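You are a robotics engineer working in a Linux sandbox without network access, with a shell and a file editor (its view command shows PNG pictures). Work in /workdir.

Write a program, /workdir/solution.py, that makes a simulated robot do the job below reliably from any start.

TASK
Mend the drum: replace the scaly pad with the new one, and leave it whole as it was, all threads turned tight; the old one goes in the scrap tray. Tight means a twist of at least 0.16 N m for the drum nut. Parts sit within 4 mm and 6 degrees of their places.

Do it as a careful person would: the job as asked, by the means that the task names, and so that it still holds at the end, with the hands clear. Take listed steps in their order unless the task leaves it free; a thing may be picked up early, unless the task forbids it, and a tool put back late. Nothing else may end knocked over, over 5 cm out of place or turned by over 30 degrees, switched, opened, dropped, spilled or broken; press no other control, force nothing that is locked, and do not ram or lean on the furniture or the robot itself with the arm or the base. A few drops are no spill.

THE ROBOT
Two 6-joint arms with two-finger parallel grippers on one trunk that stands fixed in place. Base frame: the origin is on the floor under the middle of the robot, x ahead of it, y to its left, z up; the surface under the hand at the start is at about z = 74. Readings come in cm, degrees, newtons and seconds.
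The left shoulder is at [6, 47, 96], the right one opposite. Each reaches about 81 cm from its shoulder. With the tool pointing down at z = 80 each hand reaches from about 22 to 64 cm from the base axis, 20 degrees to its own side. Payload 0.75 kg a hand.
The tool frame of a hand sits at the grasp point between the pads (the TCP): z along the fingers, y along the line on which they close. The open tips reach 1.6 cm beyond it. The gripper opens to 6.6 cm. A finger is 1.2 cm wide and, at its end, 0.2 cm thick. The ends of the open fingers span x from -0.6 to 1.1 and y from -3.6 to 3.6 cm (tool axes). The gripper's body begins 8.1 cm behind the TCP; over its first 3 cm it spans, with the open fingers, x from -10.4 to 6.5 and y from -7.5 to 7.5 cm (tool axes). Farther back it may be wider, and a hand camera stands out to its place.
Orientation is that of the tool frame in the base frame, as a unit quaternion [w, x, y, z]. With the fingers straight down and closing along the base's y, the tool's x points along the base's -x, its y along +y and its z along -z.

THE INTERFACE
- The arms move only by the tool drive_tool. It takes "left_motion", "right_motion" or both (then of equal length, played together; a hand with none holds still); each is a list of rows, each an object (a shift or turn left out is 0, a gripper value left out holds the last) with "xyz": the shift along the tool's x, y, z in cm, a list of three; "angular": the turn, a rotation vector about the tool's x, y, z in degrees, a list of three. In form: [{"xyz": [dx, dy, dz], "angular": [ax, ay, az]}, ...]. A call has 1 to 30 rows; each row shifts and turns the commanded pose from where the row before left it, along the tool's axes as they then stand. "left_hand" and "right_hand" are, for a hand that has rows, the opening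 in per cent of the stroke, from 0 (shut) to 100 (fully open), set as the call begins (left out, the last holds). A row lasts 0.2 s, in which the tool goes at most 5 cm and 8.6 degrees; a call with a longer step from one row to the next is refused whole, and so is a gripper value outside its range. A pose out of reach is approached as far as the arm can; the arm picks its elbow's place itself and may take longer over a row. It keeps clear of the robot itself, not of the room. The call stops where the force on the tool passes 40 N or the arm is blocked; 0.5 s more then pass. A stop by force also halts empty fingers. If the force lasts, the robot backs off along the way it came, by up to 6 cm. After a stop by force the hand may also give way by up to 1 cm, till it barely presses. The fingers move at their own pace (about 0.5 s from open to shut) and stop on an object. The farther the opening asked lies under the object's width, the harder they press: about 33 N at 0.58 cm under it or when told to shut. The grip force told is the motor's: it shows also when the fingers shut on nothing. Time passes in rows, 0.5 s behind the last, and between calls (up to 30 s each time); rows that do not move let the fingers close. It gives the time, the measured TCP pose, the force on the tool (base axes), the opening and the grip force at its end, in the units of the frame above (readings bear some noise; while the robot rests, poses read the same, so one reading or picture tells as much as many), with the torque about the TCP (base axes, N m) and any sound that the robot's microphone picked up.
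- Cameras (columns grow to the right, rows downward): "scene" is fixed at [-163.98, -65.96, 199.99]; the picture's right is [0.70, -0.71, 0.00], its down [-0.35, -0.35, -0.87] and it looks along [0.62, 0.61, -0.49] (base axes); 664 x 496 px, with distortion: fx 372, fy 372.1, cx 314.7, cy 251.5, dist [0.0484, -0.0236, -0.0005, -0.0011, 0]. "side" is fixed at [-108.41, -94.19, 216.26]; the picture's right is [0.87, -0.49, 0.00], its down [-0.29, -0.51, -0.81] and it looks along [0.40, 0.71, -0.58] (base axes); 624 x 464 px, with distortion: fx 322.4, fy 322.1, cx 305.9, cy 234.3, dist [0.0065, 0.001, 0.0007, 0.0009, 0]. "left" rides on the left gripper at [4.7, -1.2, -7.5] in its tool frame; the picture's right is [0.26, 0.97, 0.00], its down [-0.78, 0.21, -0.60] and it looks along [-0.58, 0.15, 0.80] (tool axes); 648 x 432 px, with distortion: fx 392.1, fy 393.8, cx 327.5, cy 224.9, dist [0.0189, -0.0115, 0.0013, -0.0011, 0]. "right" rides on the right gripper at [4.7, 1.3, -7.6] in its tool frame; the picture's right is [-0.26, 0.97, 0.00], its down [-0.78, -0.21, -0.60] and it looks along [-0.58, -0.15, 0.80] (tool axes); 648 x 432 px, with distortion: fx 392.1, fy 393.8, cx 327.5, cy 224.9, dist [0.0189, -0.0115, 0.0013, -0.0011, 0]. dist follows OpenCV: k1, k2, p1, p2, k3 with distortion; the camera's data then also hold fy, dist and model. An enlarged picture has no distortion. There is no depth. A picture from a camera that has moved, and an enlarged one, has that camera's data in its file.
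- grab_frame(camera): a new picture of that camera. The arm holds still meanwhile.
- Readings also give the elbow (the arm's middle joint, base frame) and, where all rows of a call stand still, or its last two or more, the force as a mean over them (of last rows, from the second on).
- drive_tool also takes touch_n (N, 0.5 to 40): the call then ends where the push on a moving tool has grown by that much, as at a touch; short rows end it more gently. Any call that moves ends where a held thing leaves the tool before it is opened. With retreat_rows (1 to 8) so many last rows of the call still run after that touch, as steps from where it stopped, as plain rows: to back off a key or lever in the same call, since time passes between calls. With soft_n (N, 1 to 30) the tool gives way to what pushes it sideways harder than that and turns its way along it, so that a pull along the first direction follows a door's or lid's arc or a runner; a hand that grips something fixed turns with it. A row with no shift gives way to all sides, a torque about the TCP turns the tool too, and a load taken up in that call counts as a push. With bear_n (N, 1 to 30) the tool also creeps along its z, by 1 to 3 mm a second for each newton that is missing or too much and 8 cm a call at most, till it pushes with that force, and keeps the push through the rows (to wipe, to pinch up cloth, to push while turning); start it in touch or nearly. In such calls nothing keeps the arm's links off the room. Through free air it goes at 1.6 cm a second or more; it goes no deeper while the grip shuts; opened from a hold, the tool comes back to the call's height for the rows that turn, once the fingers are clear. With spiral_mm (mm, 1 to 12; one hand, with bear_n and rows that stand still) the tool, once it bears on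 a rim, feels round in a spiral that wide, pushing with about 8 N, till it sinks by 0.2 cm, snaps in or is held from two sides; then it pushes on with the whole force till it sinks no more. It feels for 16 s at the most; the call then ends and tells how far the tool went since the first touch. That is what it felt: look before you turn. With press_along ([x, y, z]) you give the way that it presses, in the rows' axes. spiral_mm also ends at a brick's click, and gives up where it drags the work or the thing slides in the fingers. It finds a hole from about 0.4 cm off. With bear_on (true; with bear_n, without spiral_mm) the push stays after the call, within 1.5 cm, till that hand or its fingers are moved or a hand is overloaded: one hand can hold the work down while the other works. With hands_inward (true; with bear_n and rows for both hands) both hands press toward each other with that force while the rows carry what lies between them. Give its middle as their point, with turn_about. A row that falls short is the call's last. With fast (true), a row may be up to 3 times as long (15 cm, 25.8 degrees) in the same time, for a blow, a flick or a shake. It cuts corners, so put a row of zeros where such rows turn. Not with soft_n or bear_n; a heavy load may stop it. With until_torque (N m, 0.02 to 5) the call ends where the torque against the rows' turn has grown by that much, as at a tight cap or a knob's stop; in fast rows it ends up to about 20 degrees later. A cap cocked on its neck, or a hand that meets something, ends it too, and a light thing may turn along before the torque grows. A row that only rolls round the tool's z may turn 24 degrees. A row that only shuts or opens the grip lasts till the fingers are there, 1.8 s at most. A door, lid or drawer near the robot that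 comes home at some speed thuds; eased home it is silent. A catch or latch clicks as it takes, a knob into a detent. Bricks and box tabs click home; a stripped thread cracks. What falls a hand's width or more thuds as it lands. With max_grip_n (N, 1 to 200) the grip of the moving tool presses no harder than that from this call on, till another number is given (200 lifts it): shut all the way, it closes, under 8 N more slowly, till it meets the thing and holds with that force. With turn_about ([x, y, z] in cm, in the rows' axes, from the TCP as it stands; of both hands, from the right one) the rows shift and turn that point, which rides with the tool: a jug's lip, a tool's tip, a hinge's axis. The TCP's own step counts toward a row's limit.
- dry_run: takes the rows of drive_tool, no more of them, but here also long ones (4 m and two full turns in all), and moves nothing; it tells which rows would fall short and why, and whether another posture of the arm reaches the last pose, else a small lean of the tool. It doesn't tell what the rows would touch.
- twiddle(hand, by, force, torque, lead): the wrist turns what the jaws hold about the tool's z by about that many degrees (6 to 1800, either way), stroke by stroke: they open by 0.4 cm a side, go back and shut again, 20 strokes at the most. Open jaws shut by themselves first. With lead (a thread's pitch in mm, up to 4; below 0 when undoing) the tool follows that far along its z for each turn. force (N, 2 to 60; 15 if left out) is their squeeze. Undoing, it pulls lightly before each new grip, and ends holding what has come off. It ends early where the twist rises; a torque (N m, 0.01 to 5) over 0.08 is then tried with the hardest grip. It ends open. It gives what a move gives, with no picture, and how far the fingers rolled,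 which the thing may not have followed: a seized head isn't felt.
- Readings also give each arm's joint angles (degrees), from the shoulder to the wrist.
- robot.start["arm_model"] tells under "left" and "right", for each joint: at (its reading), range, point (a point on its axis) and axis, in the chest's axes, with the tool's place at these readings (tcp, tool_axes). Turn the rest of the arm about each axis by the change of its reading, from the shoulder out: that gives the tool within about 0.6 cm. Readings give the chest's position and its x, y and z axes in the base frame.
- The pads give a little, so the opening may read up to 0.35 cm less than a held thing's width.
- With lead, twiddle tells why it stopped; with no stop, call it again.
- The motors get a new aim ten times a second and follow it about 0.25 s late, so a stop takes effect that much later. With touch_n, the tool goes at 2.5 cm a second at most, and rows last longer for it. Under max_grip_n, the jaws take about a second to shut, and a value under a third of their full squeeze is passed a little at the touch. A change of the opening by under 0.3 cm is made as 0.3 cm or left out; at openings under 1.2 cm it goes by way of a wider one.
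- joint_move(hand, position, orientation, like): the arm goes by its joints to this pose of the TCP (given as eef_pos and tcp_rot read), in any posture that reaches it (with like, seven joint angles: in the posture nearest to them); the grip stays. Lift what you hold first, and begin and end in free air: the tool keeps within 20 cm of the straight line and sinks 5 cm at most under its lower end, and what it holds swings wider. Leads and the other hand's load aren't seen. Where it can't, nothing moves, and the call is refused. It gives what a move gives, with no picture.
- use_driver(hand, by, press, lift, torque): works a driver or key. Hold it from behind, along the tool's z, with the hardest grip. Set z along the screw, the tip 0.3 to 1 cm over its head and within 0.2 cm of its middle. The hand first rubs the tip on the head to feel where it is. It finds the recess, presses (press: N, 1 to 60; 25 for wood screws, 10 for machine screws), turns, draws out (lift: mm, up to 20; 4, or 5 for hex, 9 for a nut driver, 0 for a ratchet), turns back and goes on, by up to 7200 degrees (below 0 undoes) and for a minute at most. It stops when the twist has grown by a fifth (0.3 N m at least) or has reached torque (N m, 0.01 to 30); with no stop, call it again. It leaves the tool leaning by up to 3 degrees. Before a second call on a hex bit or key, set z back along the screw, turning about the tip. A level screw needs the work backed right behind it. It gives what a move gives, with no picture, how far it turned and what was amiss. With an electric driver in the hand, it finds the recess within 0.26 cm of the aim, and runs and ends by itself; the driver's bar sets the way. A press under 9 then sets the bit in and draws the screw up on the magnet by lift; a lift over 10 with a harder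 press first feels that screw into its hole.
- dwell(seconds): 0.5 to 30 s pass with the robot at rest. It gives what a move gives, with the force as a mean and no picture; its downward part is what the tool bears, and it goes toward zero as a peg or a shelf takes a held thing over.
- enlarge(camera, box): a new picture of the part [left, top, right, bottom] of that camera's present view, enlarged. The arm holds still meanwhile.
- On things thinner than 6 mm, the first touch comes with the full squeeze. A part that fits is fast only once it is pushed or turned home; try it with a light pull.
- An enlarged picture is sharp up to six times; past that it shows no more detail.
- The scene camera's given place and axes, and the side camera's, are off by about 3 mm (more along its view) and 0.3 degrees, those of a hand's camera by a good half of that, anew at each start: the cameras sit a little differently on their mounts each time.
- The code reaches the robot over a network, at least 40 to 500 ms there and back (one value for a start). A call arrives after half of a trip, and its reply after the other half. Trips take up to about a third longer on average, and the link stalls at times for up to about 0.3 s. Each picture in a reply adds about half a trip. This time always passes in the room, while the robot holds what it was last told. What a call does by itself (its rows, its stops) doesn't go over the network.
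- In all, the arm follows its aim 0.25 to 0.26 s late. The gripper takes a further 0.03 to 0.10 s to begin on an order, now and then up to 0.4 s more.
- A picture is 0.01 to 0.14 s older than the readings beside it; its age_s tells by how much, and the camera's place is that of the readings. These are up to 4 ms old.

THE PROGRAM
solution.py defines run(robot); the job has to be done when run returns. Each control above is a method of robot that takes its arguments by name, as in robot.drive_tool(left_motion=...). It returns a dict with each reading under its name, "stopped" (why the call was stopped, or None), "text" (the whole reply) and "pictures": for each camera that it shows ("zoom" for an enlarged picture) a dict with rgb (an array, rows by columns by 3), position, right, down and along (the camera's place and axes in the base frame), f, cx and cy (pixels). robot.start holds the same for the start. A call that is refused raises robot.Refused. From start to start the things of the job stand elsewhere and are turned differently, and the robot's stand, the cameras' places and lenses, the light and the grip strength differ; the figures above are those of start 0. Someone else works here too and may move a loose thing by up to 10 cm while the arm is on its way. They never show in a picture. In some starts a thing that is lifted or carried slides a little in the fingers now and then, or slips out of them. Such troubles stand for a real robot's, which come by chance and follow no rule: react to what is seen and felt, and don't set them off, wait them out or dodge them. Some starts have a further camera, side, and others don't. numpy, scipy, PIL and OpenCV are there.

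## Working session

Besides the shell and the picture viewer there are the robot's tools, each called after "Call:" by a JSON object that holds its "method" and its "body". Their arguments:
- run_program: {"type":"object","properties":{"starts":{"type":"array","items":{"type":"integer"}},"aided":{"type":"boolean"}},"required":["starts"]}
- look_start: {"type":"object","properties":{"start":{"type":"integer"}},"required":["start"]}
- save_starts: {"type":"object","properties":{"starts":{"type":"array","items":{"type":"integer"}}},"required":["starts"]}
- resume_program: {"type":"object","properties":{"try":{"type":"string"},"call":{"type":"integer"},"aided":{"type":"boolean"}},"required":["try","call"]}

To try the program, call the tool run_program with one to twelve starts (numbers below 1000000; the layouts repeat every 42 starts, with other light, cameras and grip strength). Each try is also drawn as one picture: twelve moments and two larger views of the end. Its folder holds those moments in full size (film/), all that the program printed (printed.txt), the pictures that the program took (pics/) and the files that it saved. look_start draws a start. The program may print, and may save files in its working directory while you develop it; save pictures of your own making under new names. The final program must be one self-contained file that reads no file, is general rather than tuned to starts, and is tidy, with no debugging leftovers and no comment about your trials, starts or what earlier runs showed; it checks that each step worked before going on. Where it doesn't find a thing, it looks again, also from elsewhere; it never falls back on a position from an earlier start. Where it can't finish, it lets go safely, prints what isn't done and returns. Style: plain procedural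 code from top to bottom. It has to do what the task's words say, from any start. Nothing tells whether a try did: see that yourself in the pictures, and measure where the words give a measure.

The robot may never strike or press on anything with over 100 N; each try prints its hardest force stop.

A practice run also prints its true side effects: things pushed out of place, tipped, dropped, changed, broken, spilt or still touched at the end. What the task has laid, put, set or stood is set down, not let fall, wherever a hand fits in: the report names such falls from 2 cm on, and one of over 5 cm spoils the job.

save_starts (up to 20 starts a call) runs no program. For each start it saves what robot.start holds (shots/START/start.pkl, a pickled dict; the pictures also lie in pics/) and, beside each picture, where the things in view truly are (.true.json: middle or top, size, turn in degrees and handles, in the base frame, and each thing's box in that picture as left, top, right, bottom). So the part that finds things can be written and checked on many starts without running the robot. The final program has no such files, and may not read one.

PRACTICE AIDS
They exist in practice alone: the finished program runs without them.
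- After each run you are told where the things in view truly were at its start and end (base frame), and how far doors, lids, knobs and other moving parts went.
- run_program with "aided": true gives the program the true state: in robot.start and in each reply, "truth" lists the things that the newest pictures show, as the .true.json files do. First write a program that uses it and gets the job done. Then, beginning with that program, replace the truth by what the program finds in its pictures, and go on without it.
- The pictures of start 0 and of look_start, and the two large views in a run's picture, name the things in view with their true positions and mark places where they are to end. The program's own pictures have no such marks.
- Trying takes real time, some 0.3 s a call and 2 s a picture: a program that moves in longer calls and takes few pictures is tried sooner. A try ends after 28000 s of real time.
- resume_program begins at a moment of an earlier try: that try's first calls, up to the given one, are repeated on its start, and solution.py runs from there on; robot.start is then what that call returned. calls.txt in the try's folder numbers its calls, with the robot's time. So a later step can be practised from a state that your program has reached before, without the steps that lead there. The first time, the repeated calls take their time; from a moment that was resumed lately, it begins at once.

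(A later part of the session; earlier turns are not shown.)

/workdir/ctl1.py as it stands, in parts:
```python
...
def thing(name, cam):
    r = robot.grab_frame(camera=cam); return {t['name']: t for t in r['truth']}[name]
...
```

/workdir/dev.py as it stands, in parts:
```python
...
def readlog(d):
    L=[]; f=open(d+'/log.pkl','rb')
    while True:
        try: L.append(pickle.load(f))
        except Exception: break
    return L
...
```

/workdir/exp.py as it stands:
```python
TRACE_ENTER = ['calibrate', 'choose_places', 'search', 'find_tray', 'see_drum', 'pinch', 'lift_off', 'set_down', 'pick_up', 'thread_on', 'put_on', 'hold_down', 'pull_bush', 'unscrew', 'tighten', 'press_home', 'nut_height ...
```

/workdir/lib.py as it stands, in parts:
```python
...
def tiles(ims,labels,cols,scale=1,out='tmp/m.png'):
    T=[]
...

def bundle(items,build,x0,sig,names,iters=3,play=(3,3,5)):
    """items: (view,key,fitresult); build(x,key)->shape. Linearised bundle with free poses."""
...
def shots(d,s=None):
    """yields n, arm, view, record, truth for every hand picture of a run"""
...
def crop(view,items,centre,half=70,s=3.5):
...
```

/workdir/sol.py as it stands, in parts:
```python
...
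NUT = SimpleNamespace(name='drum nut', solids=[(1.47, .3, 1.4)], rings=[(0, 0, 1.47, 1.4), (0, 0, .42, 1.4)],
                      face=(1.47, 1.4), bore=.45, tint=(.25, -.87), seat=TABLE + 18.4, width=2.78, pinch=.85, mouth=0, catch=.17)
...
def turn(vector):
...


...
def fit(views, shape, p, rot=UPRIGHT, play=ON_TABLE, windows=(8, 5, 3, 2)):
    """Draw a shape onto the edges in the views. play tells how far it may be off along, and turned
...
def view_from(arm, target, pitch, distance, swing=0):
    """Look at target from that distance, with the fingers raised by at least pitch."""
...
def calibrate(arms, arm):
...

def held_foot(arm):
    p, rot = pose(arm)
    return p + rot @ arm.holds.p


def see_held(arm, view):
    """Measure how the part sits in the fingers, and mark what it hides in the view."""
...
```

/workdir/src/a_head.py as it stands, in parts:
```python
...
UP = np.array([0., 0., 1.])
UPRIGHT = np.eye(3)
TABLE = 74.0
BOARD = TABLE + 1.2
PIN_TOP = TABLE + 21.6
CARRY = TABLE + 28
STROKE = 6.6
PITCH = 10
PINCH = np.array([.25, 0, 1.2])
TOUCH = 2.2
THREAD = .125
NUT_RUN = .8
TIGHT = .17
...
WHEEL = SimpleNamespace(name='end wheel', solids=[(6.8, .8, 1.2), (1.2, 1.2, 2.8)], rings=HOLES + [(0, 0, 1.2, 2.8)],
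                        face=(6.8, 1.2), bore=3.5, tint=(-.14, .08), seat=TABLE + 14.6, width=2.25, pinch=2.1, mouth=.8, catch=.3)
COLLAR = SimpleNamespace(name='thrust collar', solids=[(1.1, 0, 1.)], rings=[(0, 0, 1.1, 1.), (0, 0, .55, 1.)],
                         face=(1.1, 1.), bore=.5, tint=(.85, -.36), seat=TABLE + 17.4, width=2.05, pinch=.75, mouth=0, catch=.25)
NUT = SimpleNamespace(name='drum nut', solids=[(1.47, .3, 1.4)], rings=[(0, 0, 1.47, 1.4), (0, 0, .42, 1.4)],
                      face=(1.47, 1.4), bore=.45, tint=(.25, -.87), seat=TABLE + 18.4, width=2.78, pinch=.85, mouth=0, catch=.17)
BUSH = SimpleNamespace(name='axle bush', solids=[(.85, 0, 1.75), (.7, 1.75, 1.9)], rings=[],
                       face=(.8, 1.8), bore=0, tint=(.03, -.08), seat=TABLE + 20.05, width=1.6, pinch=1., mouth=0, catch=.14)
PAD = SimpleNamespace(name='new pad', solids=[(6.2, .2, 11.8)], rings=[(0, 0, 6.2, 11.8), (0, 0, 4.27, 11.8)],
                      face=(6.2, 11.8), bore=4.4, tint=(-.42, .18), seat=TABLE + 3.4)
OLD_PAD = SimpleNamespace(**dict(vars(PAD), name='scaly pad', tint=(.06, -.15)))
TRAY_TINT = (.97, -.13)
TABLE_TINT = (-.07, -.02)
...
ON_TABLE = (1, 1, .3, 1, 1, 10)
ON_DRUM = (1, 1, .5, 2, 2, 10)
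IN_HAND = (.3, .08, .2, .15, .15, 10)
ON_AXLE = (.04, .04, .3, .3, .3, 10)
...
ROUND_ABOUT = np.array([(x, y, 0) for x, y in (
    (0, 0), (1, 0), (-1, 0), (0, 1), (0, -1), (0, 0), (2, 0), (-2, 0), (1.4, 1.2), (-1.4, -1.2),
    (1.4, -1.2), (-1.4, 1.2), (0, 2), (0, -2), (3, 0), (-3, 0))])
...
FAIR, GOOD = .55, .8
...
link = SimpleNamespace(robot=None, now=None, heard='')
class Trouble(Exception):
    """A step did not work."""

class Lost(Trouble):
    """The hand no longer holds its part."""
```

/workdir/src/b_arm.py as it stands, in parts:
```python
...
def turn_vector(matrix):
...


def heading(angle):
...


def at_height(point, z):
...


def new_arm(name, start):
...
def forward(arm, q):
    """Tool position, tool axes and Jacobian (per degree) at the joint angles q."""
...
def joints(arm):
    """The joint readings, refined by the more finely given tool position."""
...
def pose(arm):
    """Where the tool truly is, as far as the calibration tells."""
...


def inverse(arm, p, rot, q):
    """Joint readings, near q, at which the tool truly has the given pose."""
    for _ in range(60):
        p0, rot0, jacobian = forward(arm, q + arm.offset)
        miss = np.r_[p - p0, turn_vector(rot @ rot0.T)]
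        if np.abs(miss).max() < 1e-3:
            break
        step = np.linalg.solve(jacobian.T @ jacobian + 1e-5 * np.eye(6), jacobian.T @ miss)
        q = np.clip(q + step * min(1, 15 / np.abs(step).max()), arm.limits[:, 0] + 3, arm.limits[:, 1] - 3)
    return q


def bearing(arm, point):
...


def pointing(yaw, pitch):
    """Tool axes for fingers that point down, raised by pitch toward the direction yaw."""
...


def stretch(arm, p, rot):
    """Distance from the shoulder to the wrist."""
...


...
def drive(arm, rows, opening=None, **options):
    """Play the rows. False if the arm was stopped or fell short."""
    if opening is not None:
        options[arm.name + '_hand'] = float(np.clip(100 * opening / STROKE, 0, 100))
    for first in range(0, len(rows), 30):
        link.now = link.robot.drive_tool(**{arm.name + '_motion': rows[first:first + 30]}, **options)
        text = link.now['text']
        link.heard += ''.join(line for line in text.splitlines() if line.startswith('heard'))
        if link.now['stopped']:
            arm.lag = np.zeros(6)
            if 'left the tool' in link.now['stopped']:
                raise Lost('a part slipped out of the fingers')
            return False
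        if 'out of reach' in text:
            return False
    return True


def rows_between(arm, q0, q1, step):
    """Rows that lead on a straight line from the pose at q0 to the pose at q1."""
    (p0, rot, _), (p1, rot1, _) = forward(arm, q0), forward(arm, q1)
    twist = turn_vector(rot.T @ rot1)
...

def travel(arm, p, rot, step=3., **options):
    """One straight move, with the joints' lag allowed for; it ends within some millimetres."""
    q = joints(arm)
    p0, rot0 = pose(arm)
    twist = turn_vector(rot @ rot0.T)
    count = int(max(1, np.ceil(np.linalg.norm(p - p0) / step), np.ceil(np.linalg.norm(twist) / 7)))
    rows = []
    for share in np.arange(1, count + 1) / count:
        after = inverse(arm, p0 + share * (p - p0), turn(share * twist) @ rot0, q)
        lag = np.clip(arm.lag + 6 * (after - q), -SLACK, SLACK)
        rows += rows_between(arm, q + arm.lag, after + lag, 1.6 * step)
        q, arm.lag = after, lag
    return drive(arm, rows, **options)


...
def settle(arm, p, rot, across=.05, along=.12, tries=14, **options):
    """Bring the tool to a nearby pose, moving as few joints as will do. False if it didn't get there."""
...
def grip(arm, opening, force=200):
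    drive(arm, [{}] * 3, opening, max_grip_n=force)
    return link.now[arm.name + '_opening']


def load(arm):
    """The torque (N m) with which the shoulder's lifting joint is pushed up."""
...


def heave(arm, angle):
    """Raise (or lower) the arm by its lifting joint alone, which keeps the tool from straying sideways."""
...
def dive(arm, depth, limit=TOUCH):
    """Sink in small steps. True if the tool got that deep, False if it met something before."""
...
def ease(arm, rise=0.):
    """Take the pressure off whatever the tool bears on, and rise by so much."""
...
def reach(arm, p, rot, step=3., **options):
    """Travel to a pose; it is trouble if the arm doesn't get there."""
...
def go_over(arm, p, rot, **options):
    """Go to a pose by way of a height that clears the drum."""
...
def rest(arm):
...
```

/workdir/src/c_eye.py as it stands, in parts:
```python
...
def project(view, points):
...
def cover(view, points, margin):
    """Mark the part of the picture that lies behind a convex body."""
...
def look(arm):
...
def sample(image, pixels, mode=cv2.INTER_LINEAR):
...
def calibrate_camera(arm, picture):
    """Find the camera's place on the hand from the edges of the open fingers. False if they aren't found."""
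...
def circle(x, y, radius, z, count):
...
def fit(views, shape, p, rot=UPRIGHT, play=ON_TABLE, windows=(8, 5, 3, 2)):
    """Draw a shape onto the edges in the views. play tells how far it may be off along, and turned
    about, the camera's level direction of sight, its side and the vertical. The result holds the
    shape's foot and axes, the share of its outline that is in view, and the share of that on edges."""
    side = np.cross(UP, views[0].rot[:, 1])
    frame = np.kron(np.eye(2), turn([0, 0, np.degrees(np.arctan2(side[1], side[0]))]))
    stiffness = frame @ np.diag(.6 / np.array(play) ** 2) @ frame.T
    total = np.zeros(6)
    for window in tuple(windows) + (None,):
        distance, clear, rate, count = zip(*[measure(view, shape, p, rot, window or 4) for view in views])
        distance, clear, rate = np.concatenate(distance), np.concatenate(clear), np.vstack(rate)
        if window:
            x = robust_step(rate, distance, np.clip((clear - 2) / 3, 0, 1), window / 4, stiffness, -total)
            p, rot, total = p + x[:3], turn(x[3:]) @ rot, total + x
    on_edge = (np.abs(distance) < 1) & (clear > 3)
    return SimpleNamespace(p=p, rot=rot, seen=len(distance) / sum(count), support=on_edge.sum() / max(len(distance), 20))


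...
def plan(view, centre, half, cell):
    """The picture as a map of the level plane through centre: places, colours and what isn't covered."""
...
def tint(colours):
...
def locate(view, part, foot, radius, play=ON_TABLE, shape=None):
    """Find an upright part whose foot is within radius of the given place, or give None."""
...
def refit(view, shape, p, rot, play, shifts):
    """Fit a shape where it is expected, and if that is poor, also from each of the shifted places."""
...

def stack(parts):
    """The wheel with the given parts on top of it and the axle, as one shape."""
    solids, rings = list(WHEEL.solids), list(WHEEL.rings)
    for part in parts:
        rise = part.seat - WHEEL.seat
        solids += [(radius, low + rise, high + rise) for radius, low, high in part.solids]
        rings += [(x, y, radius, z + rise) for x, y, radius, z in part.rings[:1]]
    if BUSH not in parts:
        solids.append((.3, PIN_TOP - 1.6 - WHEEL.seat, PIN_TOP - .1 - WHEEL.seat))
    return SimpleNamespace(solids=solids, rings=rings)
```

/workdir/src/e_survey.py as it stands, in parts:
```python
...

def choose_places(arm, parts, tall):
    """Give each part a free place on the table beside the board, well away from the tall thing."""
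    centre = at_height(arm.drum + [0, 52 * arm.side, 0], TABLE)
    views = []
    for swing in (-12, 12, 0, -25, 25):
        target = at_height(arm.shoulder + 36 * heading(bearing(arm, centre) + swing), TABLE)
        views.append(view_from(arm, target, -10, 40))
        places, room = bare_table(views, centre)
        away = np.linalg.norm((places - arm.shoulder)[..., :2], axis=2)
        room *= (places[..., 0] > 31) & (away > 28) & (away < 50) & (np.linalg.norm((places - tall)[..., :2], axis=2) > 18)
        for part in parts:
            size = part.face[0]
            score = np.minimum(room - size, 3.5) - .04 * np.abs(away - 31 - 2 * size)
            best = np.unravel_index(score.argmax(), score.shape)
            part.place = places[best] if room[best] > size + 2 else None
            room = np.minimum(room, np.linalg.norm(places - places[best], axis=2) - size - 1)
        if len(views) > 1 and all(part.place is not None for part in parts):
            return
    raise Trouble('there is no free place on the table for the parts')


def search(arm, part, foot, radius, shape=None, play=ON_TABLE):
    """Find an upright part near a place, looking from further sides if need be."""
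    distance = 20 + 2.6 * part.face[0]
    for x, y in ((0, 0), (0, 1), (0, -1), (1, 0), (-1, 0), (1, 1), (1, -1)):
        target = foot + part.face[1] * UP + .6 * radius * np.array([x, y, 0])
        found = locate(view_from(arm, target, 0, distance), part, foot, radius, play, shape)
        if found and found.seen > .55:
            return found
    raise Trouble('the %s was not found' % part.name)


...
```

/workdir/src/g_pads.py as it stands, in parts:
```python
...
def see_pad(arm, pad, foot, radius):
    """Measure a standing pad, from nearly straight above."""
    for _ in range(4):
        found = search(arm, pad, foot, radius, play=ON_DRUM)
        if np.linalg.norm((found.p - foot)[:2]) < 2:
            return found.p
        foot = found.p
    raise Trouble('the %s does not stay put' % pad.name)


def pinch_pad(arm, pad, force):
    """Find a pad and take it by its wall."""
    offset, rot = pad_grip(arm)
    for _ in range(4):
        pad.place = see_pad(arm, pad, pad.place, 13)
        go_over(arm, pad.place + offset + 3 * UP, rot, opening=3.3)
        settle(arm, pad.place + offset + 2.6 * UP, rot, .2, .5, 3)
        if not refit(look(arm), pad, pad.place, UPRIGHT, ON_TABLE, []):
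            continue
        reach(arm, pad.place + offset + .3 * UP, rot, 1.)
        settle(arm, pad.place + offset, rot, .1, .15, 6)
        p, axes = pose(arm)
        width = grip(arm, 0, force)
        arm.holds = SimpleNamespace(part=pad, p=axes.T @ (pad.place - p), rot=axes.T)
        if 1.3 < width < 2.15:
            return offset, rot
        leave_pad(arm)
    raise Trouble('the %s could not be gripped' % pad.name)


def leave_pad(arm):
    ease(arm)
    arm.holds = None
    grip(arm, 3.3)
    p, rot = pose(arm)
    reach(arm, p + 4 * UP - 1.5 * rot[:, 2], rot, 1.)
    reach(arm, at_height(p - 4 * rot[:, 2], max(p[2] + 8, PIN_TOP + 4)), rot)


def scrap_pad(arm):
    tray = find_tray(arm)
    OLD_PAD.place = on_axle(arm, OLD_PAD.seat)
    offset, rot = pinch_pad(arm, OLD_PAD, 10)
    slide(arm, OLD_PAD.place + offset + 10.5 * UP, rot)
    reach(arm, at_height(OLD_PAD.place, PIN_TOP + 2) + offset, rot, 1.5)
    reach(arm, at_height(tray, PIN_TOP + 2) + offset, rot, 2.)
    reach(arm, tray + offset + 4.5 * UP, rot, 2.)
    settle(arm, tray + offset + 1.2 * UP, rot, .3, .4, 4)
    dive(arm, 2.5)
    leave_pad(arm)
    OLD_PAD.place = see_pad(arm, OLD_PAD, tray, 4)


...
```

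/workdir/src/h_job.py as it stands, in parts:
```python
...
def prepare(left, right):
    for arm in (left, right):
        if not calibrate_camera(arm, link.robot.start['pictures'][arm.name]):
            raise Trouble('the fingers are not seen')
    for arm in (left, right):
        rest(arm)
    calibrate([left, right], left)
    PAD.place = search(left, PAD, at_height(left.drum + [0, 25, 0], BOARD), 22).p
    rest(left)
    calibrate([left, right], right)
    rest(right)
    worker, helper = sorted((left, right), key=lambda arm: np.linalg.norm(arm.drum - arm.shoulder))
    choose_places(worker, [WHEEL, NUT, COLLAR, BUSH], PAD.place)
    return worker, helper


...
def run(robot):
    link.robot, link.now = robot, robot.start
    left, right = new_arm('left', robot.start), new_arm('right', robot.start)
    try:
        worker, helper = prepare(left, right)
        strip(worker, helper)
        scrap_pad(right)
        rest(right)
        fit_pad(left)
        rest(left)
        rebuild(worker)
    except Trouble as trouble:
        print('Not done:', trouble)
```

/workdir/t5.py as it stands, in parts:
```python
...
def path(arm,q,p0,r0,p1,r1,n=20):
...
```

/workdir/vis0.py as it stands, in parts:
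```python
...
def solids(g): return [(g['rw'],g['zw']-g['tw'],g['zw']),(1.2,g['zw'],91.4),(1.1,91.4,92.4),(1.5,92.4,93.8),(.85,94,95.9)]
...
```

```bash
cd /workdir; tail -5 runs/033_start11/notes.txt | cut -c1-250; python3 - <<'E'
from lib import *
L=readlog('runs/033_start11')
for n,name,k,r in L[-3:]:
    print(n,name,r.get('right_joint angles'),[l[:300] for l in r['text'].split('\n') if 'reach' in l or 'stop' in l])
its=[]
for n,arm,v,r,T in shots('runs/033_start11'):
    t=T['drum nut']; its.append((v,t)); print(n,t)
E
```

```text
  10  622.0 travel [right,[ 32.67 -55.27  79.6 ],M,3.00] -> False (1) miss [0.43 0.17 0.3 ] [ 1.2  0.9 -4.4]
  12  622.0  !! ["right hand out of reach, approached as far as the arm can: row 1 (row 1: the arm can't take that pose from this posture; short by 1.9 cm and 6.0 degrees)"]
  12  623.1 travel [right,[ 33.13 -52.12  78.55],M,3.00] -> False (1) miss [-0.08 -2.69  1.26] [  1.5   0.8 -10.1]
  13  623.1  !! ["right hand out of reach, approached as far as the arm can: row 1 (row 1: the arm can't take that pose from this posture; short by 1.5 cm and 5.0 degrees)"]
  13  624.0 travel [right,[ 33.13 -52.12  78.55],M,3.00] -> False (1) miss [-0.03 -2.49  1.26] [ 1.7  0.7 -9.1]
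11 grab_frame None []
12 drive_tool [-14.8, 4.4, 0.0, 151.8, -87.8, 3.3, 95.4] ["right hand out of reach, approached as far as the arm can: row 1 (row 1: the arm can't take that pose from this posture; short by 1.9 cm and 6.0 degrees)"]
13 drive_tool [-14.8, 4.4, 0.0, 151.9, -93.6, 2.7, 100.4] ["right hand out of reach, approached as far as the arm can: row 1 (row 1: the arm can't take that pose from this posture; short by 1.5 cm and 5.0 degrees)"]
3 {'name': 'drum nut', 'centre': [35.9, -56.8, 75.4], 'size': [3.0, 3.0, 1.4], 'yaw': -13.0, 'tilt': 90, 'foot_top_z': [73.4, 77.3]}
5 {'name': 'drum nut', 'centre': [35.9, -56.8, 75.4], 'size': [3.0, 3.0, 1.4], 'yaw': -13.0, 'tilt': 90, 'foot_top_z': [73.4, 77.3]}
7 {'name': 'drum nut', 'centre': [35.9, -56.8, 75.4], 'size': [3.0, 3.0, 1.4], 'yaw': -13.0, 'tilt': 90, 'foot_top_z': [73.4, 77.3]}
9 {'name': 'drum nut', 'centre': [35.9, -56.8, 75.4], 'size': [3.0, 3.0, 1.4], 'yaw': -13.0, 'tilt': 90, 'foot_top_z': [73.4, 77.3]}
11 {'name': 'drum nut', 'centre': [35.9, -56.8, 75.4], 'size': [3.0, 3.0, 1.4], 'yaw': -13.0, 'tilt': 90, 'foot_top_z': [73.4, 77.3]}
```

```bash
cd /workdir; mkdir -p old; cp -r src old/src_032; python3 - <<'E'
from lib import *
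its=[]
NUT.solids=[(1.47,.3,1.4),(.8,0,.3)]; NUT.rings=[(0,0,1.47,1.4),(0,0,.42,1.4),(0,0,.8,0),(0,0,.42,0)]
ims=[];lab=[]
for n,arm,v,r,T in shots('runs/033_start11'):
    c=np.array(T['drum nut']['centre'])+[.3,.1,0]; R=[]
    for yaw in range(0,360,20):
        rot=turn([0,0,yaw])@turn([0,90,0]); f=fit([v],NUT,c-.7*rot[:,2],rot,(1,1,.3,1,1,10),(20,14,9,6,4,3,2)); R.append((f.support,yaw,f))
    R.sort(key=lambda x:-x[0]); print(n,[(round(s,2),y) for s,y,f in R[:6]],R[0][2].p,R[0][2].rot[:,2]); f=R[0][2]; its.append((v,0,f))
x=bundle(its[1:],lambda x,k:SimpleNamespace(solids=[(1.47,x[0],x[1]),(x[2],0,x[0])],rings=[(0,0,1.47,x[1]),(0,0,x[3],x[1]),(0,0,x[2],0),(0,0,x[4],0)]),[.3,1.4,.8,.42,.42],[.1]*5,['z0','z1','rb','rt','ru'],4,(1,1,1,3,3,10))
sh=SimpleNamespace(solids=[(1.47,x[0],x[1]),(x[2],0,x[0])],rings=[(0,0,1.47,x[1]),(0,0,x[3],x[1]),(0,0,x[2],0),(0,0,x[4],0)])
tiles([crop(v,[(sh,f)],f.p+.7*f.rot[:,2],60,3) for v,_,f in its],range(5),5)
E
```

```text
3 [(np.float64(0.68), 100), (np.float64(0.68), 120), (np.float64(0.68), 240), (np.float64(0.62), 60), (np.float64(0.61), 40), (np.float64(0.57), 20)] [ 36.3  -57.41  75.23] [ 0.24  0.97 -0.01]
5 [(np.float64(0.75), 40), (np.float64(0.74), 100), (np.float64(0.73), 60), (np.float64(0.73), 80), (np.float64(0.58), 240), (np.float64(0.58), 280)] [ 36.4  -57.53  75.14] [ 0.29  0.96 -0.04]
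7 [(np.float64(0.8), 100), (np.float64(0.79), 60), (np.float64(0.79), 80), (np.float64(0.59), 240), (np.float64(0.59), 260), (np.float64(0.45), 200)] [ 36.38 -57.35  75.32] [0.23 0.97 0.02]
9 [(np.float64(0.92), 100), (np.float64(0.91), 40), (np.float64(0.9), 60), (np.float64(0.9), 80), (np.float64(0.6), 260), (np.float64(0.37), 180)] [ 36.28 -57.51  75.24] [ 0.24  0.97 -0.01]
11 [(np.float64(0.9), 40), (np.float64(0.9), 60), (np.float64(0.9), 80), (np.float64(0.9), 100), (np.float64(0.58), 260), (np.float64(0.54), 240)] [ 36.22 -57.37  75.41] [ 0.25  0.97 -0.  ]
res 0.342 sup 0.83 z0=0.302(0.008) z1=1.404(0.009) rb=0.799(0.013) rt=0.430(0.012) ru=0.411(0.038)
res 0.289 sup 0.83 z0=0.307(0.008) z1=1.408(0.009) rb=0.795(0.013) rt=0.431(0.012) ru=0.400(0.034)
res 0.281 sup 0.83 z0=0.310(0.008) z1=1.410(0.009) rb=0.792(0.013) rt=0.431(0.012) ru=0.369(0.043)
res 0.279 sup 0.84 z0=0.313(0.008) z1=1.413(0.009) rb=0.790(0.013) rt=0.431(0.012) ru=0.357(0.029)
```

View /workdir/tmp/m.png

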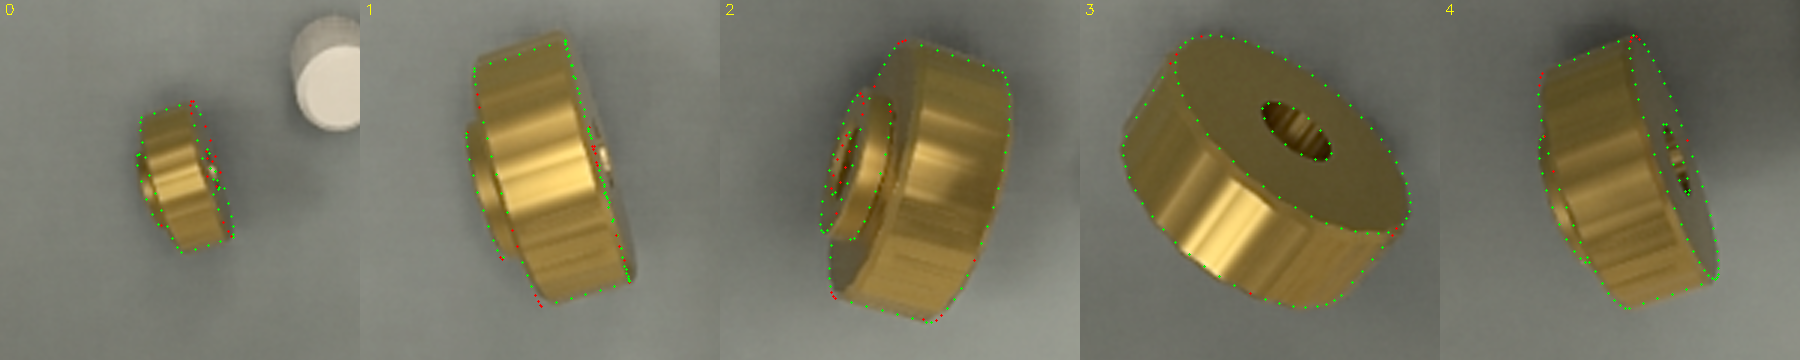

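```bash
cd /workdir; python3 - <<'E'
import re
def sub(f,a,b,cnt=1):
    s=open(f).read(); assert a in s,(f,a); open(f,'w').write(s.replace(a,b,cnt))
f='src/a_head.py'
sub(f,"solids=[(1.47, .3, 1.4)], rings=[(0, 0, 1.47, 1.4), (0, 0, .42, 1.4)],","solids=[(.8, 0, .3), (1.47, .3, 1.4)],\n                      rings=[(0, 0, 1.47, 1.4), (0, 0, .43, 1.4), (0, 0, .8, 0)],")
sub(f,"TRAY_TINT =","ORDER = [WHEEL, COLLAR, NUT, BUSH]\nTRAY_TINT =")
f='src/b_arm.py'
sub(f,'''        link.now = link.robot.drive_tool(**{arm.name + '_motion': rows[first:first + 30]}, **options)
        text = link.now['text']
        link.heard += ''.join(line for line in text.splitlines() if line.startswith('heard'))
        if link.now['stopped']:
            arm.lag = np.zeros(6)
            if 'left the tool' in link.now['stopped']:
                raise Lost('a part slipped out of the fingers')
            return False
        if 'out of reach' in text:
            return False
    return True
''','''        try:
            link.now = link.robot.drive_tool(**{arm.name + '_motion': rows[first:first + 30]}, **options)
        except link.robot.Refused as refusal:
            raise Trouble('a move was refused: %s' % refusal)
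        text, stopped = link.now['text'], link.now['stopped']
        link.heard += ''.join(line for line in text.splitlines() if line.startswith('heard'))
        if stopped:
            arm.lag = np.zeros(6)
        if arm.holds and (link.now[arm.name + '_opening'] < arm.holds.least or 'left the tool' in (stopped or '')):
            part = arm.holds.part
            part.place, part.fallen, arm.holds = held_foot(arm), True, None
            raise Trouble('the %s slipped out of the fingers' % part.name)
        if stopped or 'out of reach' in text:
            return False
    return True
''')
sub(f,'''class Lost(Trouble):
    """The hand no longer holds its part."""


''','') if False else None
sub('src/a_head.py','''

class Lost(Trouble):
    """The hand no longer holds its part."""
''','')
sub(f,'''def inverse(arm''','''def held_foot(arm):
    p, rot = pose(arm)
    return p + rot @ arm.holds.p


def inverse(arm''')
sub(f,'''def travel(arm, p, rot, step=3., **options):
    """One straight move, with the joints' lag allowed for; it ends within some millimetres."""
    q = joints(arm)
    p0, rot0 = pose(arm)
    twist = turn_vector(rot @ rot0.T)
    count = int(max(1, np.ceil(np.linalg.norm(p - p0) / step), np.ceil(np.linalg.norm(twist) / 7)))
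    rows = []
    for share in np.arange(1, count + 1) / count:
        after = inverse(arm, p0 + share * (p - p0), turn(share * twist) @ rot0, q)
        lag''','''def path(arm, q, p, rot, step):
    """Joint readings along the straight way from the pose at q to the given pose."""
    p0, rot0, _ = forward(arm, q + arm.offset)
    twist = turn_vector(rot @ rot0.T)
    count = int(max(1, np.ceil(np.linalg.norm(p - p0) / step), np.ceil(np.linalg.norm(twist) / 7)))
    way = [q]
    for share in np.arange(1, count + 1) / count:
        way.append(inverse(arm, p0 + share * (p - p0), turn(share * twist) @ rot0, way[-1]))
    return way[1:]


def can_go(arm, poses):
    """Whether the arm gets through these poses within its joints' ranges and with its wrist bent."""
    way = [joints(arm)]
    for p, rot in poses:
        way += path(arm, way[-1], p, rot, 3.)
    way = np.array(way[1:])
    return bool((way > arm.limits[:, 0] + 6).all() and (way < arm.limits[:, 1] - 6).all() and way[:, 4].min() > 8
                and all(24 < stretch(arm, p, rot) < 57 for p, rot in poses))


def travel(arm, p, rot, step=3., **options):
    """One straight move, with the joints' lag allowed for; it ends within some millimetres."""
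    q, rows = joints(arm), []
    for after in path(arm, q, p, rot, step):
        lag''')
f='src/c_eye.py'
sub(f,"    return SimpleNamespace(p=p, rot=rot, seen=len(distance) / sum(count), support=on_edge.sum() / max(len(distance), 20))",
"    return SimpleNamespace(p=p, rot=rot, seen=len(distance) / sum(count), support=on_edge.sum() / max(len(distance), 20),\n                           merit=2 * on_edge.sum() - len(distance))")
E
cat > src/f_parts.py <<'E'


# ---------------------------------------------------------------- handling the wheel and the small parts

def under(part):
    """The parts that sit between the wheel and this one."""
    return ORDER[1:ORDER.index(part)]


def on_axle(arm, z):
    """The point of the drum's axis at the height z, by this arm's last sight of the drum."""
    return arm.drum + (z - WHEEL.seat) * UP


def off_axle(arm, point):
    return np.linalg.norm((point - arm.drum)[:2])


def working(arm, place, swing=0):
    return pointing(bearing(arm, place) + swing, PITCH)


def see_drum(arm, parts):
    """Measure the wheel from close above. parts are those that sit on it."""
    for _ in range(3):
        go_over(arm, on_axle(arm, PIN_TOP + 5), working(arm, arm.drum), opening=STROKE)
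        view = look(arm)
        wheel = locate(view, WHEEL, arm.drum, 2.5, ON_DRUM, stack(parts))
        if wheel and np.linalg.norm(wheel.p - arm.drum) < 1.5:
            arm.drum = wheel.p + 5.5 * (wheel.rot[:, 2] - UP)
            return view, wheel
        arm.drum = (wheel or search(arm, WHEEL, arm.drum, 12, stack(parts), ON_DRUM)).p
    raise Trouble('the drum could not be measured')


def see_on_axle(arm, part):
    """Look for a part on the axle. Gives its axes and its rise above its seat, or None."""
    if part is WHEEL:
        go_over(arm, on_axle(arm, PIN_TOP + 5), working(arm, arm.drum), opening=STROKE)
        if not locate(look(arm), WHEEL, arm.drum, 2.5, ON_DRUM, stack([])):
            return None
        return SimpleNamespace(rot=see_drum(arm, [])[1].rot, rise=0.)
    view, wheel = see_drum(arm, [])
    fits = [fit([view], part, on_axle(arm, part.seat + rise), UPRIGHT, ON_AXLE, (5, 3, 2)) for rise in (0, .4, .8, 1.3)]
    found = max(fits, key=lambda found: found.merit)
    if found.support > FAIR and has_colour(view, part, found):
        return SimpleNamespace(rot=UPRIGHT, rise=found.p[2] - wheel.p[2] + WHEEL.seat - part.seat)


def hover(arm, part, foot, rot):
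    """Stand with the open fingers just over a part."""
    p = foot + (part.pinch + 1.5) * UP - rot @ PINCH
    reach(arm, p, rot, 1.5, opening=part.width + 2)
    settle(arm, p, rot, .2, .5, 3)


def pinch(arm, part, foot, axes, rot, spot=None):
    """Come down on a part from just over it and grip it, at the given spot or else at its usual height."""
    settle(arm, (foot + part.pinch * UP if spot is None else spot) - rot @ PINCH, rot, .08, .12, 8)
    p, rot = pose(arm)
    if abs(grip(arm, 0) - part.width) > .35:
        raise Trouble('the fingers did not close on the %s as they should' % part.name)
    arm.holds = SimpleNamespace(part=part, p=rot.T @ (foot - p), rot=rot.T @ axes, least=part.width - .6)
    arm.holds.p[1] = 0


def see_held(arm, view):
    """Measure how the part sits in the fingers, and mark what it hides in the view."""
    held = arm.holds
    shifts = [view.rot @ [x, 0, z] for x in (-.3, 0, .3) for z in (-.3, 0, .3, .6)]
    found = refit(view, held.part, view.tcp + view.rot @ held.p, view.rot @ held.rot, IN_HAND, shifts)
    if found:
        held.p, held.rot = view.rot.T @ (found.p - view.tcp), view.rot.T @ found.rot
    rims = [circle(0, 0, radius, z, 24)[0] for radius, low, high in held.part.solids for z in (low, high)]
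    cover(view, view.tcp + (held.p + np.vstack(rims) @ held.rot.T) @ view.rot.T, 5)


def carrying(arm, foot):
    """The tool's pose at which the held part stands upright with its foot at the given place."""
    rot = working(arm, foot)
    rot = turn(np.degrees(np.cross(rot @ arm.holds.rot[:, 2], UP))) @ rot
    return foot - rot @ arm.holds.p, rot


def slide(arm, p, rot):
    """Go straight up or down in short steps, as along the axle. False if something is in the way."""
    start = pose(arm)[0][2]
    for z in np.linspace(start, p[2], int(np.ceil(abs(p[2] - start) / 1.4)) + 1)[1:]:
        travel(arm, at_height(p, z), rot, .7)
        settle(arm, at_height(p, z), rot, .15, .5, 2)
        if abs(load(arm)) > 2.5 * TOUCH:
            return False
    return True


def rise(arm, height):
    p, rot = pose(arm)
    reach(arm, p + height * UP, rot, 1.)


def let_go(arm):
    """Open the fingers and rise clear of the part."""
    ease(arm)
    part = arm.holds.part
    part.place, arm.holds = held_foot(arm), None
    grip(arm, part.width + 2)
    rise(arm, 4)


def lift_off(arm):
    """Draw the held part up off the axle."""
    part = arm.holds.part
    foot = at_height(arm.drum, PIN_TOP - part.mouth + .8)
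    p, rot = pose(arm)
    if not slide(arm, at_height(p, (foot - rot @ arm.holds.p)[2]), rot):
        raise Trouble('the %s sticks on the axle' % part.name)
    reach(arm, *carrying(arm, at_height(foot, PIN_TOP + 3.5)))
    see_held(arm, look(arm))


def set_down(arm):
    """Stand the held part on its place on the table."""
    part = arm.holds.part
    go_over(arm, *carrying(arm, part.home + 4 * UP))
    see_held(arm, look(arm))
    reach(arm, *carrying(arm, part.home + 1.2 * UP), 1.)
    if dive(arm, 2.5):
        raise Trouble('the %s did not meet the table' % part.name)
    let_go(arm)


def clear_way(arm, part):
    """Tool axes that keep the open fingers off the parts next to this one."""
    def room(swing):
        side = (part.width / 2 + 1.5) * heading(bearing(arm, part.place) + swing + 90)
        return min(1.5, *[np.linalg.norm(part.place + way * side - other.place) - other.face[0]
                          for other in ORDER if other is not part for way in (-1, 1)])

    return working(arm, part.place, max((0, 30, -30, 60, -60, 90), key=room))


def pick_up(arm, part):
    """Find a part on the table, stand it up if need be, and lift it."""
    for _ in range(10):
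        if part.fallen:
            found = hunt(arm, part)
            part.place, part.fallen = found.p, found.rot[2, 2] < .8
            if part.fallen:
                turn_over(arm, part, found)
                continue
        view = view_from(arm, part.place + part.face[1] * UP, PITCH, 13 + part.face[0])
        found = locate(view, part, part.place, 3)
        if not found or np.linalg.norm(found.p - part.place) > 1.2:
            found = found or seek(arm, part, part.place, 13)
            part.place, part.fallen = found.p if found else part.place, not found
            continue
        part.place = found.p
        rot = clear_way(arm, part)
        hover(arm, part, found.p, rot)
        if refit(look(arm), part, found.p, found.rot, ON_TABLE, []):
            pinch(arm, part, found.p, found.rot, rot)
            reach(arm, *carrying(arm, part.place + 4 * UP), 1.)
            see_held(arm, look(arm))
            return
    raise Trouble('the %s could not be picked up' % part.name)


def thread_on(arm):
    """Get the hole of the held part over the axle's tip."""
    part = arm.holds.part
    for number, shift in enumerate(ROUND_ABOUT):
        if number % 5 == 0:
            go_over(arm, *carrying(arm, on_axle(arm, PIN_TOP + 3.5)))
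            view = look(arm)
            see_held(arm, view)
            wheel = part is not WHEEL and locate(view, WHEEL, arm.drum, 1.5, ON_DRUM, stack(under(part)))
            if wheel:
                arm.drum = wheel.p + 5.5 * (wheel.rot[:, 2] - UP)
            reach(arm, *carrying(arm, on_axle(arm, PIN_TOP - part.mouth + 1.)), 1.)
        aim = on_axle(arm, PIN_TOP - part.mouth + .4) + part.catch * turn(bearing(arm, arm.drum) * UP) @ shift
        settle(arm, *carrying(arm, aim), .05, .2, 8)
        if dive(arm, held_foot(arm)[2] - aim[2] + 1.):
            return
        ease(arm, aim[2] - held_foot(arm)[2] + .1)
    raise Trouble('the %s did not go onto the axle' % part.name)


def put_on(arm, height):
    """Thread the held part onto the axle and work it down till its foot rests at that height."""
    thread_on(arm)
    for shift in ROUND_ABOUT[:10]:
        rest_at = on_axle(arm, height) + .15 * shift
        settle(arm, *carrying(arm, at_height(rest_at, held_foot(arm)[2])), .07, .4, 3)
        if held_foot(arm)[2] < rest_at[2] + 1 or slide(arm, *carrying(arm, rest_at + .5 * UP)):
            dive(arm, 1.5)
        if held_foot(arm)[2] < rest_at[2] - .7:
            break
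        if held_foot(arm)[2] < rest_at[2] + .45:
            return
        ease(arm, .2)
    raise Trouble('the %s does not come to rest on its seat' % arm.holds.part.name)
E
cat > src/g_fallen.py <<'E'


# ---------------------------------------------------------------- parts that have fallen

def length(part):
    return part.solids[-1][2]


def blobs(view, part, centre, radius):
    """Places on the level plane through centre where something of the part's size and colour stands out."""
    size = part.face[0]
    places, colours, free = plan(view, centre, radius + 3 * size, size / 5)
    inner = cv2.GaussianBlur(colours, (0, 0), 3)
    contrast = np.log((inner + 4) / (cv2.medianBlur(np.uint8(colours), 27) + 4.))
    contrast = contrast.min(2) if part is BUSH else np.linalg.norm(contrast - contrast.mean(2, keepdims=True), axis=2)
    score = contrast * np.exp(-.5 * ((tint(inner) - part.tint) ** 2).sum(2) / .3 ** 2)
    score *= free & (np.linalg.norm(places - centre, axis=2) < radius)
    peaks = (score == cv2.dilate(score, np.ones((11, 11)))) & (score > max(.03, .4 * score.max()))
    return places[peaks][np.argsort(-score[peaks])[:3]]


def examine(arm, part, middle):
    """Look closely at a blob from three sides. Gives the part's foot and axes, or None if it isn't that."""
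    views = []
    for swing in (0, -35, 35):
        views.append(view_from(arm, middle, 0, 15, swing))
        seen = blobs(views[-1], part, middle, 2.5)
        if not len(seen):
            return None
        middle = views[-1].blob = seen[0]
    ways = [(UPRIGHT, length(part) / 2)] + [(turn([180, 0, 0]), length(part) / 2)] * (part is not COLLAR)
    ways += [(turn([0, 0, yaw]) @ turn([0, 90, 0]), part.face[0]) for yaw in range(0, 360, 30)]
    best, most = None, 0
    for floor in (TABLE, BOARD):
        for rot, height in ways:
            fits = []
            for view in views:
                centre = view.eye + (view.blob - view.eye) * (floor + height - view.eye[2]) / (view.blob - view.eye)[2]
                fits.append(fit([view], part, centre - length(part) / 2 * rot[:, 2], rot, ON_TABLE, (14, 9, 6, 4, 3, 2)))
                rot = fits[-1].rot
            merit = sum(found.merit for found in fits)
            if merit > most and np.mean([found.support for found in fits]) > FAIR:
                best, most = fits[0], merit
    return best


def hunt(arm, part):
    """Search ever farther round the place where a part fell."""
    if part is WHEEL:
        return search(arm, part, at_height(part.place, TABLE), 13)
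    for shift in ROUND_ABOUT[[0, 1, 2, 3, 4, 8, 9, 10, 11]]:
        gaze = at_height(part.place + 11 * shift, TABLE + 1)
        for middle in blobs(view_from(arm, gaze, -10, 36), part, gaze, 16):
            found = examine(arm, part, middle)
            if found:
                return found
    raise Trouble('the %s was not found' % part.name)


def turn_over(arm, part, found):
    """Tip a part that lies on its side or head toward upright, and set it down on a free place."""
    axis = found.rot[:, 2]
    middle = found.p + length(part) / 2 * axis
    lying = abs(axis[2]) < .5
    top = np.degrees(np.arctan2(axis[1], axis[0])) if lying else bearing(arm, middle) + 90
    choose_places(arm, [part], 8)
    go_over(arm, at_height(middle, TABLE + 16), pointing(bearing(arm, middle), 0), opening=part.width + 2)
    ways = [(top + back, last - sense * total, last) for total in (70 if lying else 88, 55 * lying)
            for back, sense, last in ((0, 1, 46), (180, -1, -42))] + [(top, 0, 0), (top + 180, 0, 0)]
    for (yaw, first, last), side in ((way, side) for way in ways for side in (90, -90)):
        take, leave = pointing(yaw, first), pointing(bearing(arm, part.home) + side, last)
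        poses = [(middle + 8 * UP, take), (middle + 2.5 * UP - take @ PINCH, take), (middle + 9 * UP, take),
                 (middle + 9 * UP, pointing(yaw, 0)), (part.home + 10 * UP, pointing(bearing(arm, part.home), 0)),
                 (part.home + 10 * UP, leave), (part.home + (part.face[0] + 1.5) * UP - leave @ PINCH, leave)]
        if can_go(arm, poses):
            break
    else:
        raise Trouble('the %s lies where it cannot be turned over' % part.name)
    for p, rot in poses[:2]:
        reach(arm, p, rot, 1.5)
    found = refit(look(arm), part, found.p, found.rot, ON_TABLE, ROUND_ABOUT[1:5] * .5)
    if found:
        middle = found.p + length(part) / 2 * found.rot[:, 2]
        pinch(arm, part, middle, UPRIGHT, take, middle + .15 * UP * (not lying))
        for p, rot in poses[2:]:
            reach(arm, p, rot, 1.5)
        dive(arm, 3.)
        let_go(arm)
    rise(arm, 5)
    reach(arm, pose(arm)[0], pointing(bearing(arm, pose(arm)[0]), 0))
E
cat > src/h_fasten.py <<'E'


# ---------------------------------------------------------------- bush and nut

def hold_down(arm):
    """Press on the wheel with the shut fingers, from the side."""
    yaw = bearing(arm, arm.drum) + 25 * arm.side
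    p, rot = arm.drum + 3.5 * UP - 4.9 * heading(yaw), pointing(yaw, 69)
    go_over(arm, p - 9 * heading(yaw) + 3 * UP, rot, opening=0)
    reach(arm, p, rot, 1.5)
    settle(arm, p, rot, .25, .4, 3)
    if dive(arm, 2., 2 * TOUCH):
        raise Trouble('the second hand missed the wheel')


def withdraw(arm):
    ease(arm, .5)
    p, rot = pose(arm)
    reach(arm, p - 10 * rot[:, 2], rot)
    rest(arm)


def pull_bush(arm, foot):
    """Pull the bush off its pin while the other hand keeps the drum in its nest."""
    try:
        hold_down(arm.mate)
        hover(arm, BUSH, foot, working(arm, foot))
        pinch(arm, BUSH, foot, UPRIGHT, working(arm, foot))
        link.heard = ''
        for _ in range(14):
            heave(arm, .5)
            if 'pop' in link.heard or held_foot(arm)[2] > foot[2] + 1:
                break
        lift_off(arm)
    finally:
        withdraw(arm.mate)


def press_home(arm):
    """Push the bush down till it snaps in."""
    for _ in range(20):
        if 'snap' in link.heard:
            return
        if load(arm) > 6 * TOUCH:
            break
        heave(arm, -.4)
    raise Trouble('the bush does not snap in')


def roll(arm, angle, lead=0., per_row=24, **options):
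    """Turn the hand clockwise about its own axis, and follow a thread of that lead."""
    count = int(abs(angle) / per_row) + 1
    return drive(arm, [{'xyz': [0, 0, lead * angle / 360 / count], 'angular': [0, 0, angle / count]}] * count, **options)


def wound(arm):
    """How far the wrist is turned clockwise."""
    return -arm.side * joints(arm)[5]


def twist(arm):
    """The torque (N m) against a clockwise turn."""
    return -pose(arm)[1][:, 2] @ link.now[arm.name + '_wrist_torque']


def nut_rise(arm):
    """How far the nut stands above its seat."""
    seen = see_on_axle(arm, NUT)
    if not seen:
        raise Trouble('the nut is not seen on the axle')
    return seen.rise


def over_nut(arm, up):
    reach(arm, on_axle(arm, NUT.seat + up + 3.6), working(arm, arm.drum), 1.5, opening=NUT.width + 1.6)
    reach(arm, on_axle(arm, NUT.seat + up + 2.), pointing(bearing(arm, arm.drum), 0), 1.)


def grip_nut(arm, up, angle):
    """Grip the nut from straight above, with the wrist wound to the given angle."""
    roll(arm, angle - wound(arm))
    rot = pose(arm)[1]
    rot = turn(np.degrees(np.cross(rot[:, 2], -UP))) @ rot
    settle(arm, on_axle(arm, NUT.seat + up + 1.7), rot, .12, .2, 6)
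    if abs(grip(arm, 0) - NUT.width) > .35:
        raise Trouble('the fingers did not close on the nut as they should')


def leave_nut(arm):
    grip(arm, NUT.width + 1.6)
    roll(arm, -wound(arm))
    reach(arm, on_axle(arm, PIN_TOP + 3), working(arm, arm.drum), 1.5)


def unscrew(arm, up):
    """Turn the nut, which stands so far above its seat, till it rests on the end of the thread."""
    for _ in range(3):
        over_nut(arm, up)
        try:
            for _ in range(max(2, int(np.ceil((NUT_RUN - up) / THREAD * 360 / 300 + 1)))):
                grip_nut(arm, up, 150)
                roll(arm, -300, THREAD)
                up = min(up + THREAD * 300 / 360, NUT_RUN)
                grip(arm, NUT.width + 1.6)
        finally:
            leave_nut(arm)
        up = nut_rise(arm)
        if up > NUT_RUN - .15:
            return up
    raise Trouble('the nut does not come up the thread')


def turn_tight(arm, idle):
    """Turn the gripped nut on in small steps while it resists. True once it has taken the twist asked for."""
    firm = 0
    for _ in range(10):
        extra = twist(arm) - idle
        firm += extra > TIGHT
        if firm == 3 or firm == 2 and extra > TIGHT + .08:
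            return True
        if extra < .04 or wound(arm) > 160:
            break
        roll(arm, 4, THREAD)
    return firm > 1


def run_down(arm, up):
    """Turn the nut down its thread, stroke by stroke. True once it is tight."""
    idle = [.07]
    for _ in range(12):
        grip_nut(arm, up, -150)
        for _ in range(20):
            fast, before = up > 2.5 * THREAD, wound(arm)
            done = roll(arm, min(135 - before, 100 if fast else 15), THREAD, 24 if fast else 15, until_torque=.2)
            up -= THREAD * (wound(arm) - before) / 360
            if twist(arm) > np.median(idle) + .07 and turn_tight(arm, np.median(idle)):
                return True
            idle.append(twist(arm))
            if not done or wound(arm) > 120:
                break
        grip(arm, NUT.width + 1.6)
    return False


def tighten(arm):
    up = nut_rise(arm)
    over_nut(arm, up)
    try:
        tight = run_down(arm, up)
    finally:
        leave_nut(arm)
    if not tight:
        raise Trouble('the nut does not get tight')
    if nut_rise(arm) > .3:
        raise Trouble('the nut jams above its seat')
E
git mv 2>/dev/null; mv src/g_pads.py src/i_pads.py; rm src/h_job.py
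cat > src/j_job.py <<'E'


# ---------------------------------------------------------------- the job

def fetch(arm, part):
    """Get a part into the hand, from the axle or from wherever else it is."""
    seen = off_axle(arm, part.place) < 3 and see_on_axle(arm, part)
    if not seen:
        pick_up(arm, part)
        return
    part.fallen = False
    if part is BUSH:
        pull_bush(arm, on_axle(arm, BUSH.seat + seen.rise))
        return
    up = unscrew(arm, seen.rise) if part is NUT else seen.rise
    foot = on_axle(arm, part.seat + up)
    hover(arm, part, foot, working(arm, foot))
    pinch(arm, part, foot, seen.rot, working(arm, foot))
    lift_off(arm)


def park(arm, part):
    """Take a part off the drum and stand it on the table."""
    fetch(arm, part)
    set_down(arm)


def mount(arm, part):
    """Put a part back on the drum."""
    fetch(arm, part)
    link.heard = ''
    put_on(arm, part.seat + NUT_RUN * (part is NUT))
    if part is BUSH:
        press_home(arm)
    let_go(arm)
    seen = see_on_axle(arm, part)
    if not seen or seen.rise > .35 + NUT_RUN * (part is NUT):
        part.fallen = not seen
        raise Trouble('the %s is not on its seat' % part.name)


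def free_hand(arm):
    """Put down what the hand still holds, and rise clear."""
    if arm.holds and arm.holds.part in ORDER:
        foot = held_foot(arm)
        if off_axle(arm, foot) < 1 and foot[2] < PIN_TOP - arm.holds.part.mouth - .5:
            let_go(arm)
        else:
            rise(arm, 3)
            set_down(arm)
    elif arm.holds:
        put_pad_back(arm)
    grip(arm, max(link.now[arm.name + '_opening'], 4.5))
    p, rot = pose(arm)
    travel(arm, at_height(p, max(p[2], CARRY)), rot, 2.)


def persist(step, arm, *parts):
    """Do a step. Where it goes wrong, free the hand and begin it anew from what is then seen."""
    for tries_left in (3, 2, 1, 0):
        try:
            return step(arm, *parts)
        except Trouble as trouble:
            print('Mishap:', trouble)
            for _ in range(2):
                try:
                    free_hand(arm)
                    break
                except Trouble as further:
                    print('Mishap:', further)
            if not tries_left:
                raise


def prepare(left, right):
    for arm in (left, right):
        if not calibrate_camera(arm, link.robot.start['pictures'][arm.name]):
            raise Trouble('the fingers are not seen')
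    for arm in (left, right):
        rest(arm)
    calibrate([left, right], left)
    PAD.place = search(left, PAD, at_height(left.drum + [0, 25, 0], BOARD), 22).p
    rest(left)
    calibrate([left, right], right)
    rest(right)
    worker = min((left, right), key=lambda arm: np.linalg.norm(arm.drum - arm.shoulder))
    for part in ORDER + [OLD_PAD]:
        part.place = on_axle(worker, part.seat)
    choose_places(worker, [WHEEL, NUT, COLLAR, BUSH])
    return worker


def run(robot):
    link.robot, link.now = robot, robot.start
    left, right = new_arm('left', robot.start), new_arm('right', robot.start)
    left.mate, right.mate = right, left
    for part in ORDER + [PAD, OLD_PAD]:
        part.fallen = False
    try:
        worker = prepare(left, right)
        for part in ORDER[::-1]:
            persist(park, worker, part)
        rest(worker)
        persist(scrap_pad, right)
        rest(right)
        persist(fit_pad, left)
        rest(left)
        for part in ORDER:
            persist(mount, worker, part)
            if part is NUT:
                persist(tighten, worker)
        rest(worker)
    except Trouble as trouble:
        print('Not done:', trouble)
E
python3 - <<'E'
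def sub(f,a,b,cnt=1):
    s=open(f).read(); assert a in s,(f,a); open(f,'w').write(s.replace(a,b,cnt))
f='/workdir/src/e_survey.py'
sub(f,'''def choose_places(arm, parts, tall):
    """Give each part a free place on the table beside the board, well away from the tall thing."""''','''def choose_places(arm, parts, margin=3.5):
    """Give each part a free place on the table beside the board, with that margin if there is so much."""''')
sub(f,"(np.linalg.norm((places - tall)[..., :2], axis=2) > 18)","(np.linalg.norm((places - PAD.place)[..., :2], axis=2) > 18)")
sub(f,"np.minimum(room - size, 3.5)","np.minimum(room - size, margin)")
sub(f,"part.place = places[best] if","part.home = places[best] if")
sub(f,"all(part.place is not None","all(part.home is not None")
sub(f,'''def search(arm, part, foot, radius, shape=None, play=ON_TABLE):
    """Find an upright part near a place, looking from further sides if need be."""''','''def seek(arm, part, foot, radius, shape=None, play=ON_TABLE):
    """Find an upright part near a place, looking from further sides if need be. None if it isn't there."""''')
sub(f,'''            return found
    raise Trouble('the %s was not found' % part.name)
''','''            return found


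def search(arm, part, *where, **how):
    found = seek(arm, part, *where, **how)
    if not found:
        raise Trouble('the %s was not found' % part.name)
    return found
''')
f='/workdir/src/c_eye.py'
sub(f,'''def stack(parts):''','''def has_colour(view, part, found):
    """Whether the face of a fitted part has that part's colour."""
    size, height = part.face
    face = found.p + circle(0, 0, (size + part.bore) / 2, height, 24)[0] @ found.rot.T
    return np.linalg.norm(np.median(tint(sample(view.image, project(view, face)[None]))[0], axis=0) - part.tint) < .42


def stack(parts):''')
f='/workdir/src/i_pads.py'
sub(f,"rot=axes.T)\n","rot=axes.T, least=.5)\n")
sub(f,'''    ease(arm)
    arm.holds = None
''','''    ease(arm)
    arm.holds.part.place, arm.holds = held_foot(arm), None
''')
sub(f,'''def scrap_pad(arm):''','''def put_pad_back(arm):
    dive(arm, 3)
    leave_pad(arm)


def scrap_pad(arm):''')
sub(f,"    OLD_PAD.place = on_axle(arm, OLD_PAD.seat)\n","")
E
cat > exp_tools.py <<'E'
TRACE_ENTER = ['calibrate', 'choose_places', 'seek', 'find_tray', 'see_drum', 'see_on_axle', 'pinch', 'lift_off', 'set_down', 'pick_up', 'thread_on', 'put_on', 'hold_down', 'pull_bush', 'unscrew', 'tighten', 'press_home', 'pinch_pad', 'scrap_pad', 'fit_pad', 'hover', 'turn_tight', 'let_go', 'slide', 'park', 'mount', 'free_hand', 'hunt', 'examine', 'turn_over', 'see_pad', 'has_colour']
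E
cp exp_tools.py exp.py; ./mk.sh; cat nt.sh
```

```text
#!/bin/bash
# nt.sh DIR(run_start, e.g. 030_start1) from to [all]
f=$(ls -d runs/$1 2>/dev/null || ls -d runs/$1* | head -1)/notes.txt
awk -v a=$2 -v b=$3 '$1>=a && $1<=b' $f | sed -E -e 's/\[1,1,0.50,2,2,10\]/D/; s/\[1,1,0.30,1,1,10\]/T/; s/(refit \[_,[^,]*,\[[^]]*\]).* ->/\1 ->/; s/  */ /g; s/\[ /[/g; s/ \(0\)//; s/,M//' | if [ -z "$4" ]; then grep -v " travel .*True\| > \|let_go\| grip .*,[1-9]\| settle .*True\| roll "; else cat; fi | cut -c1-170
```

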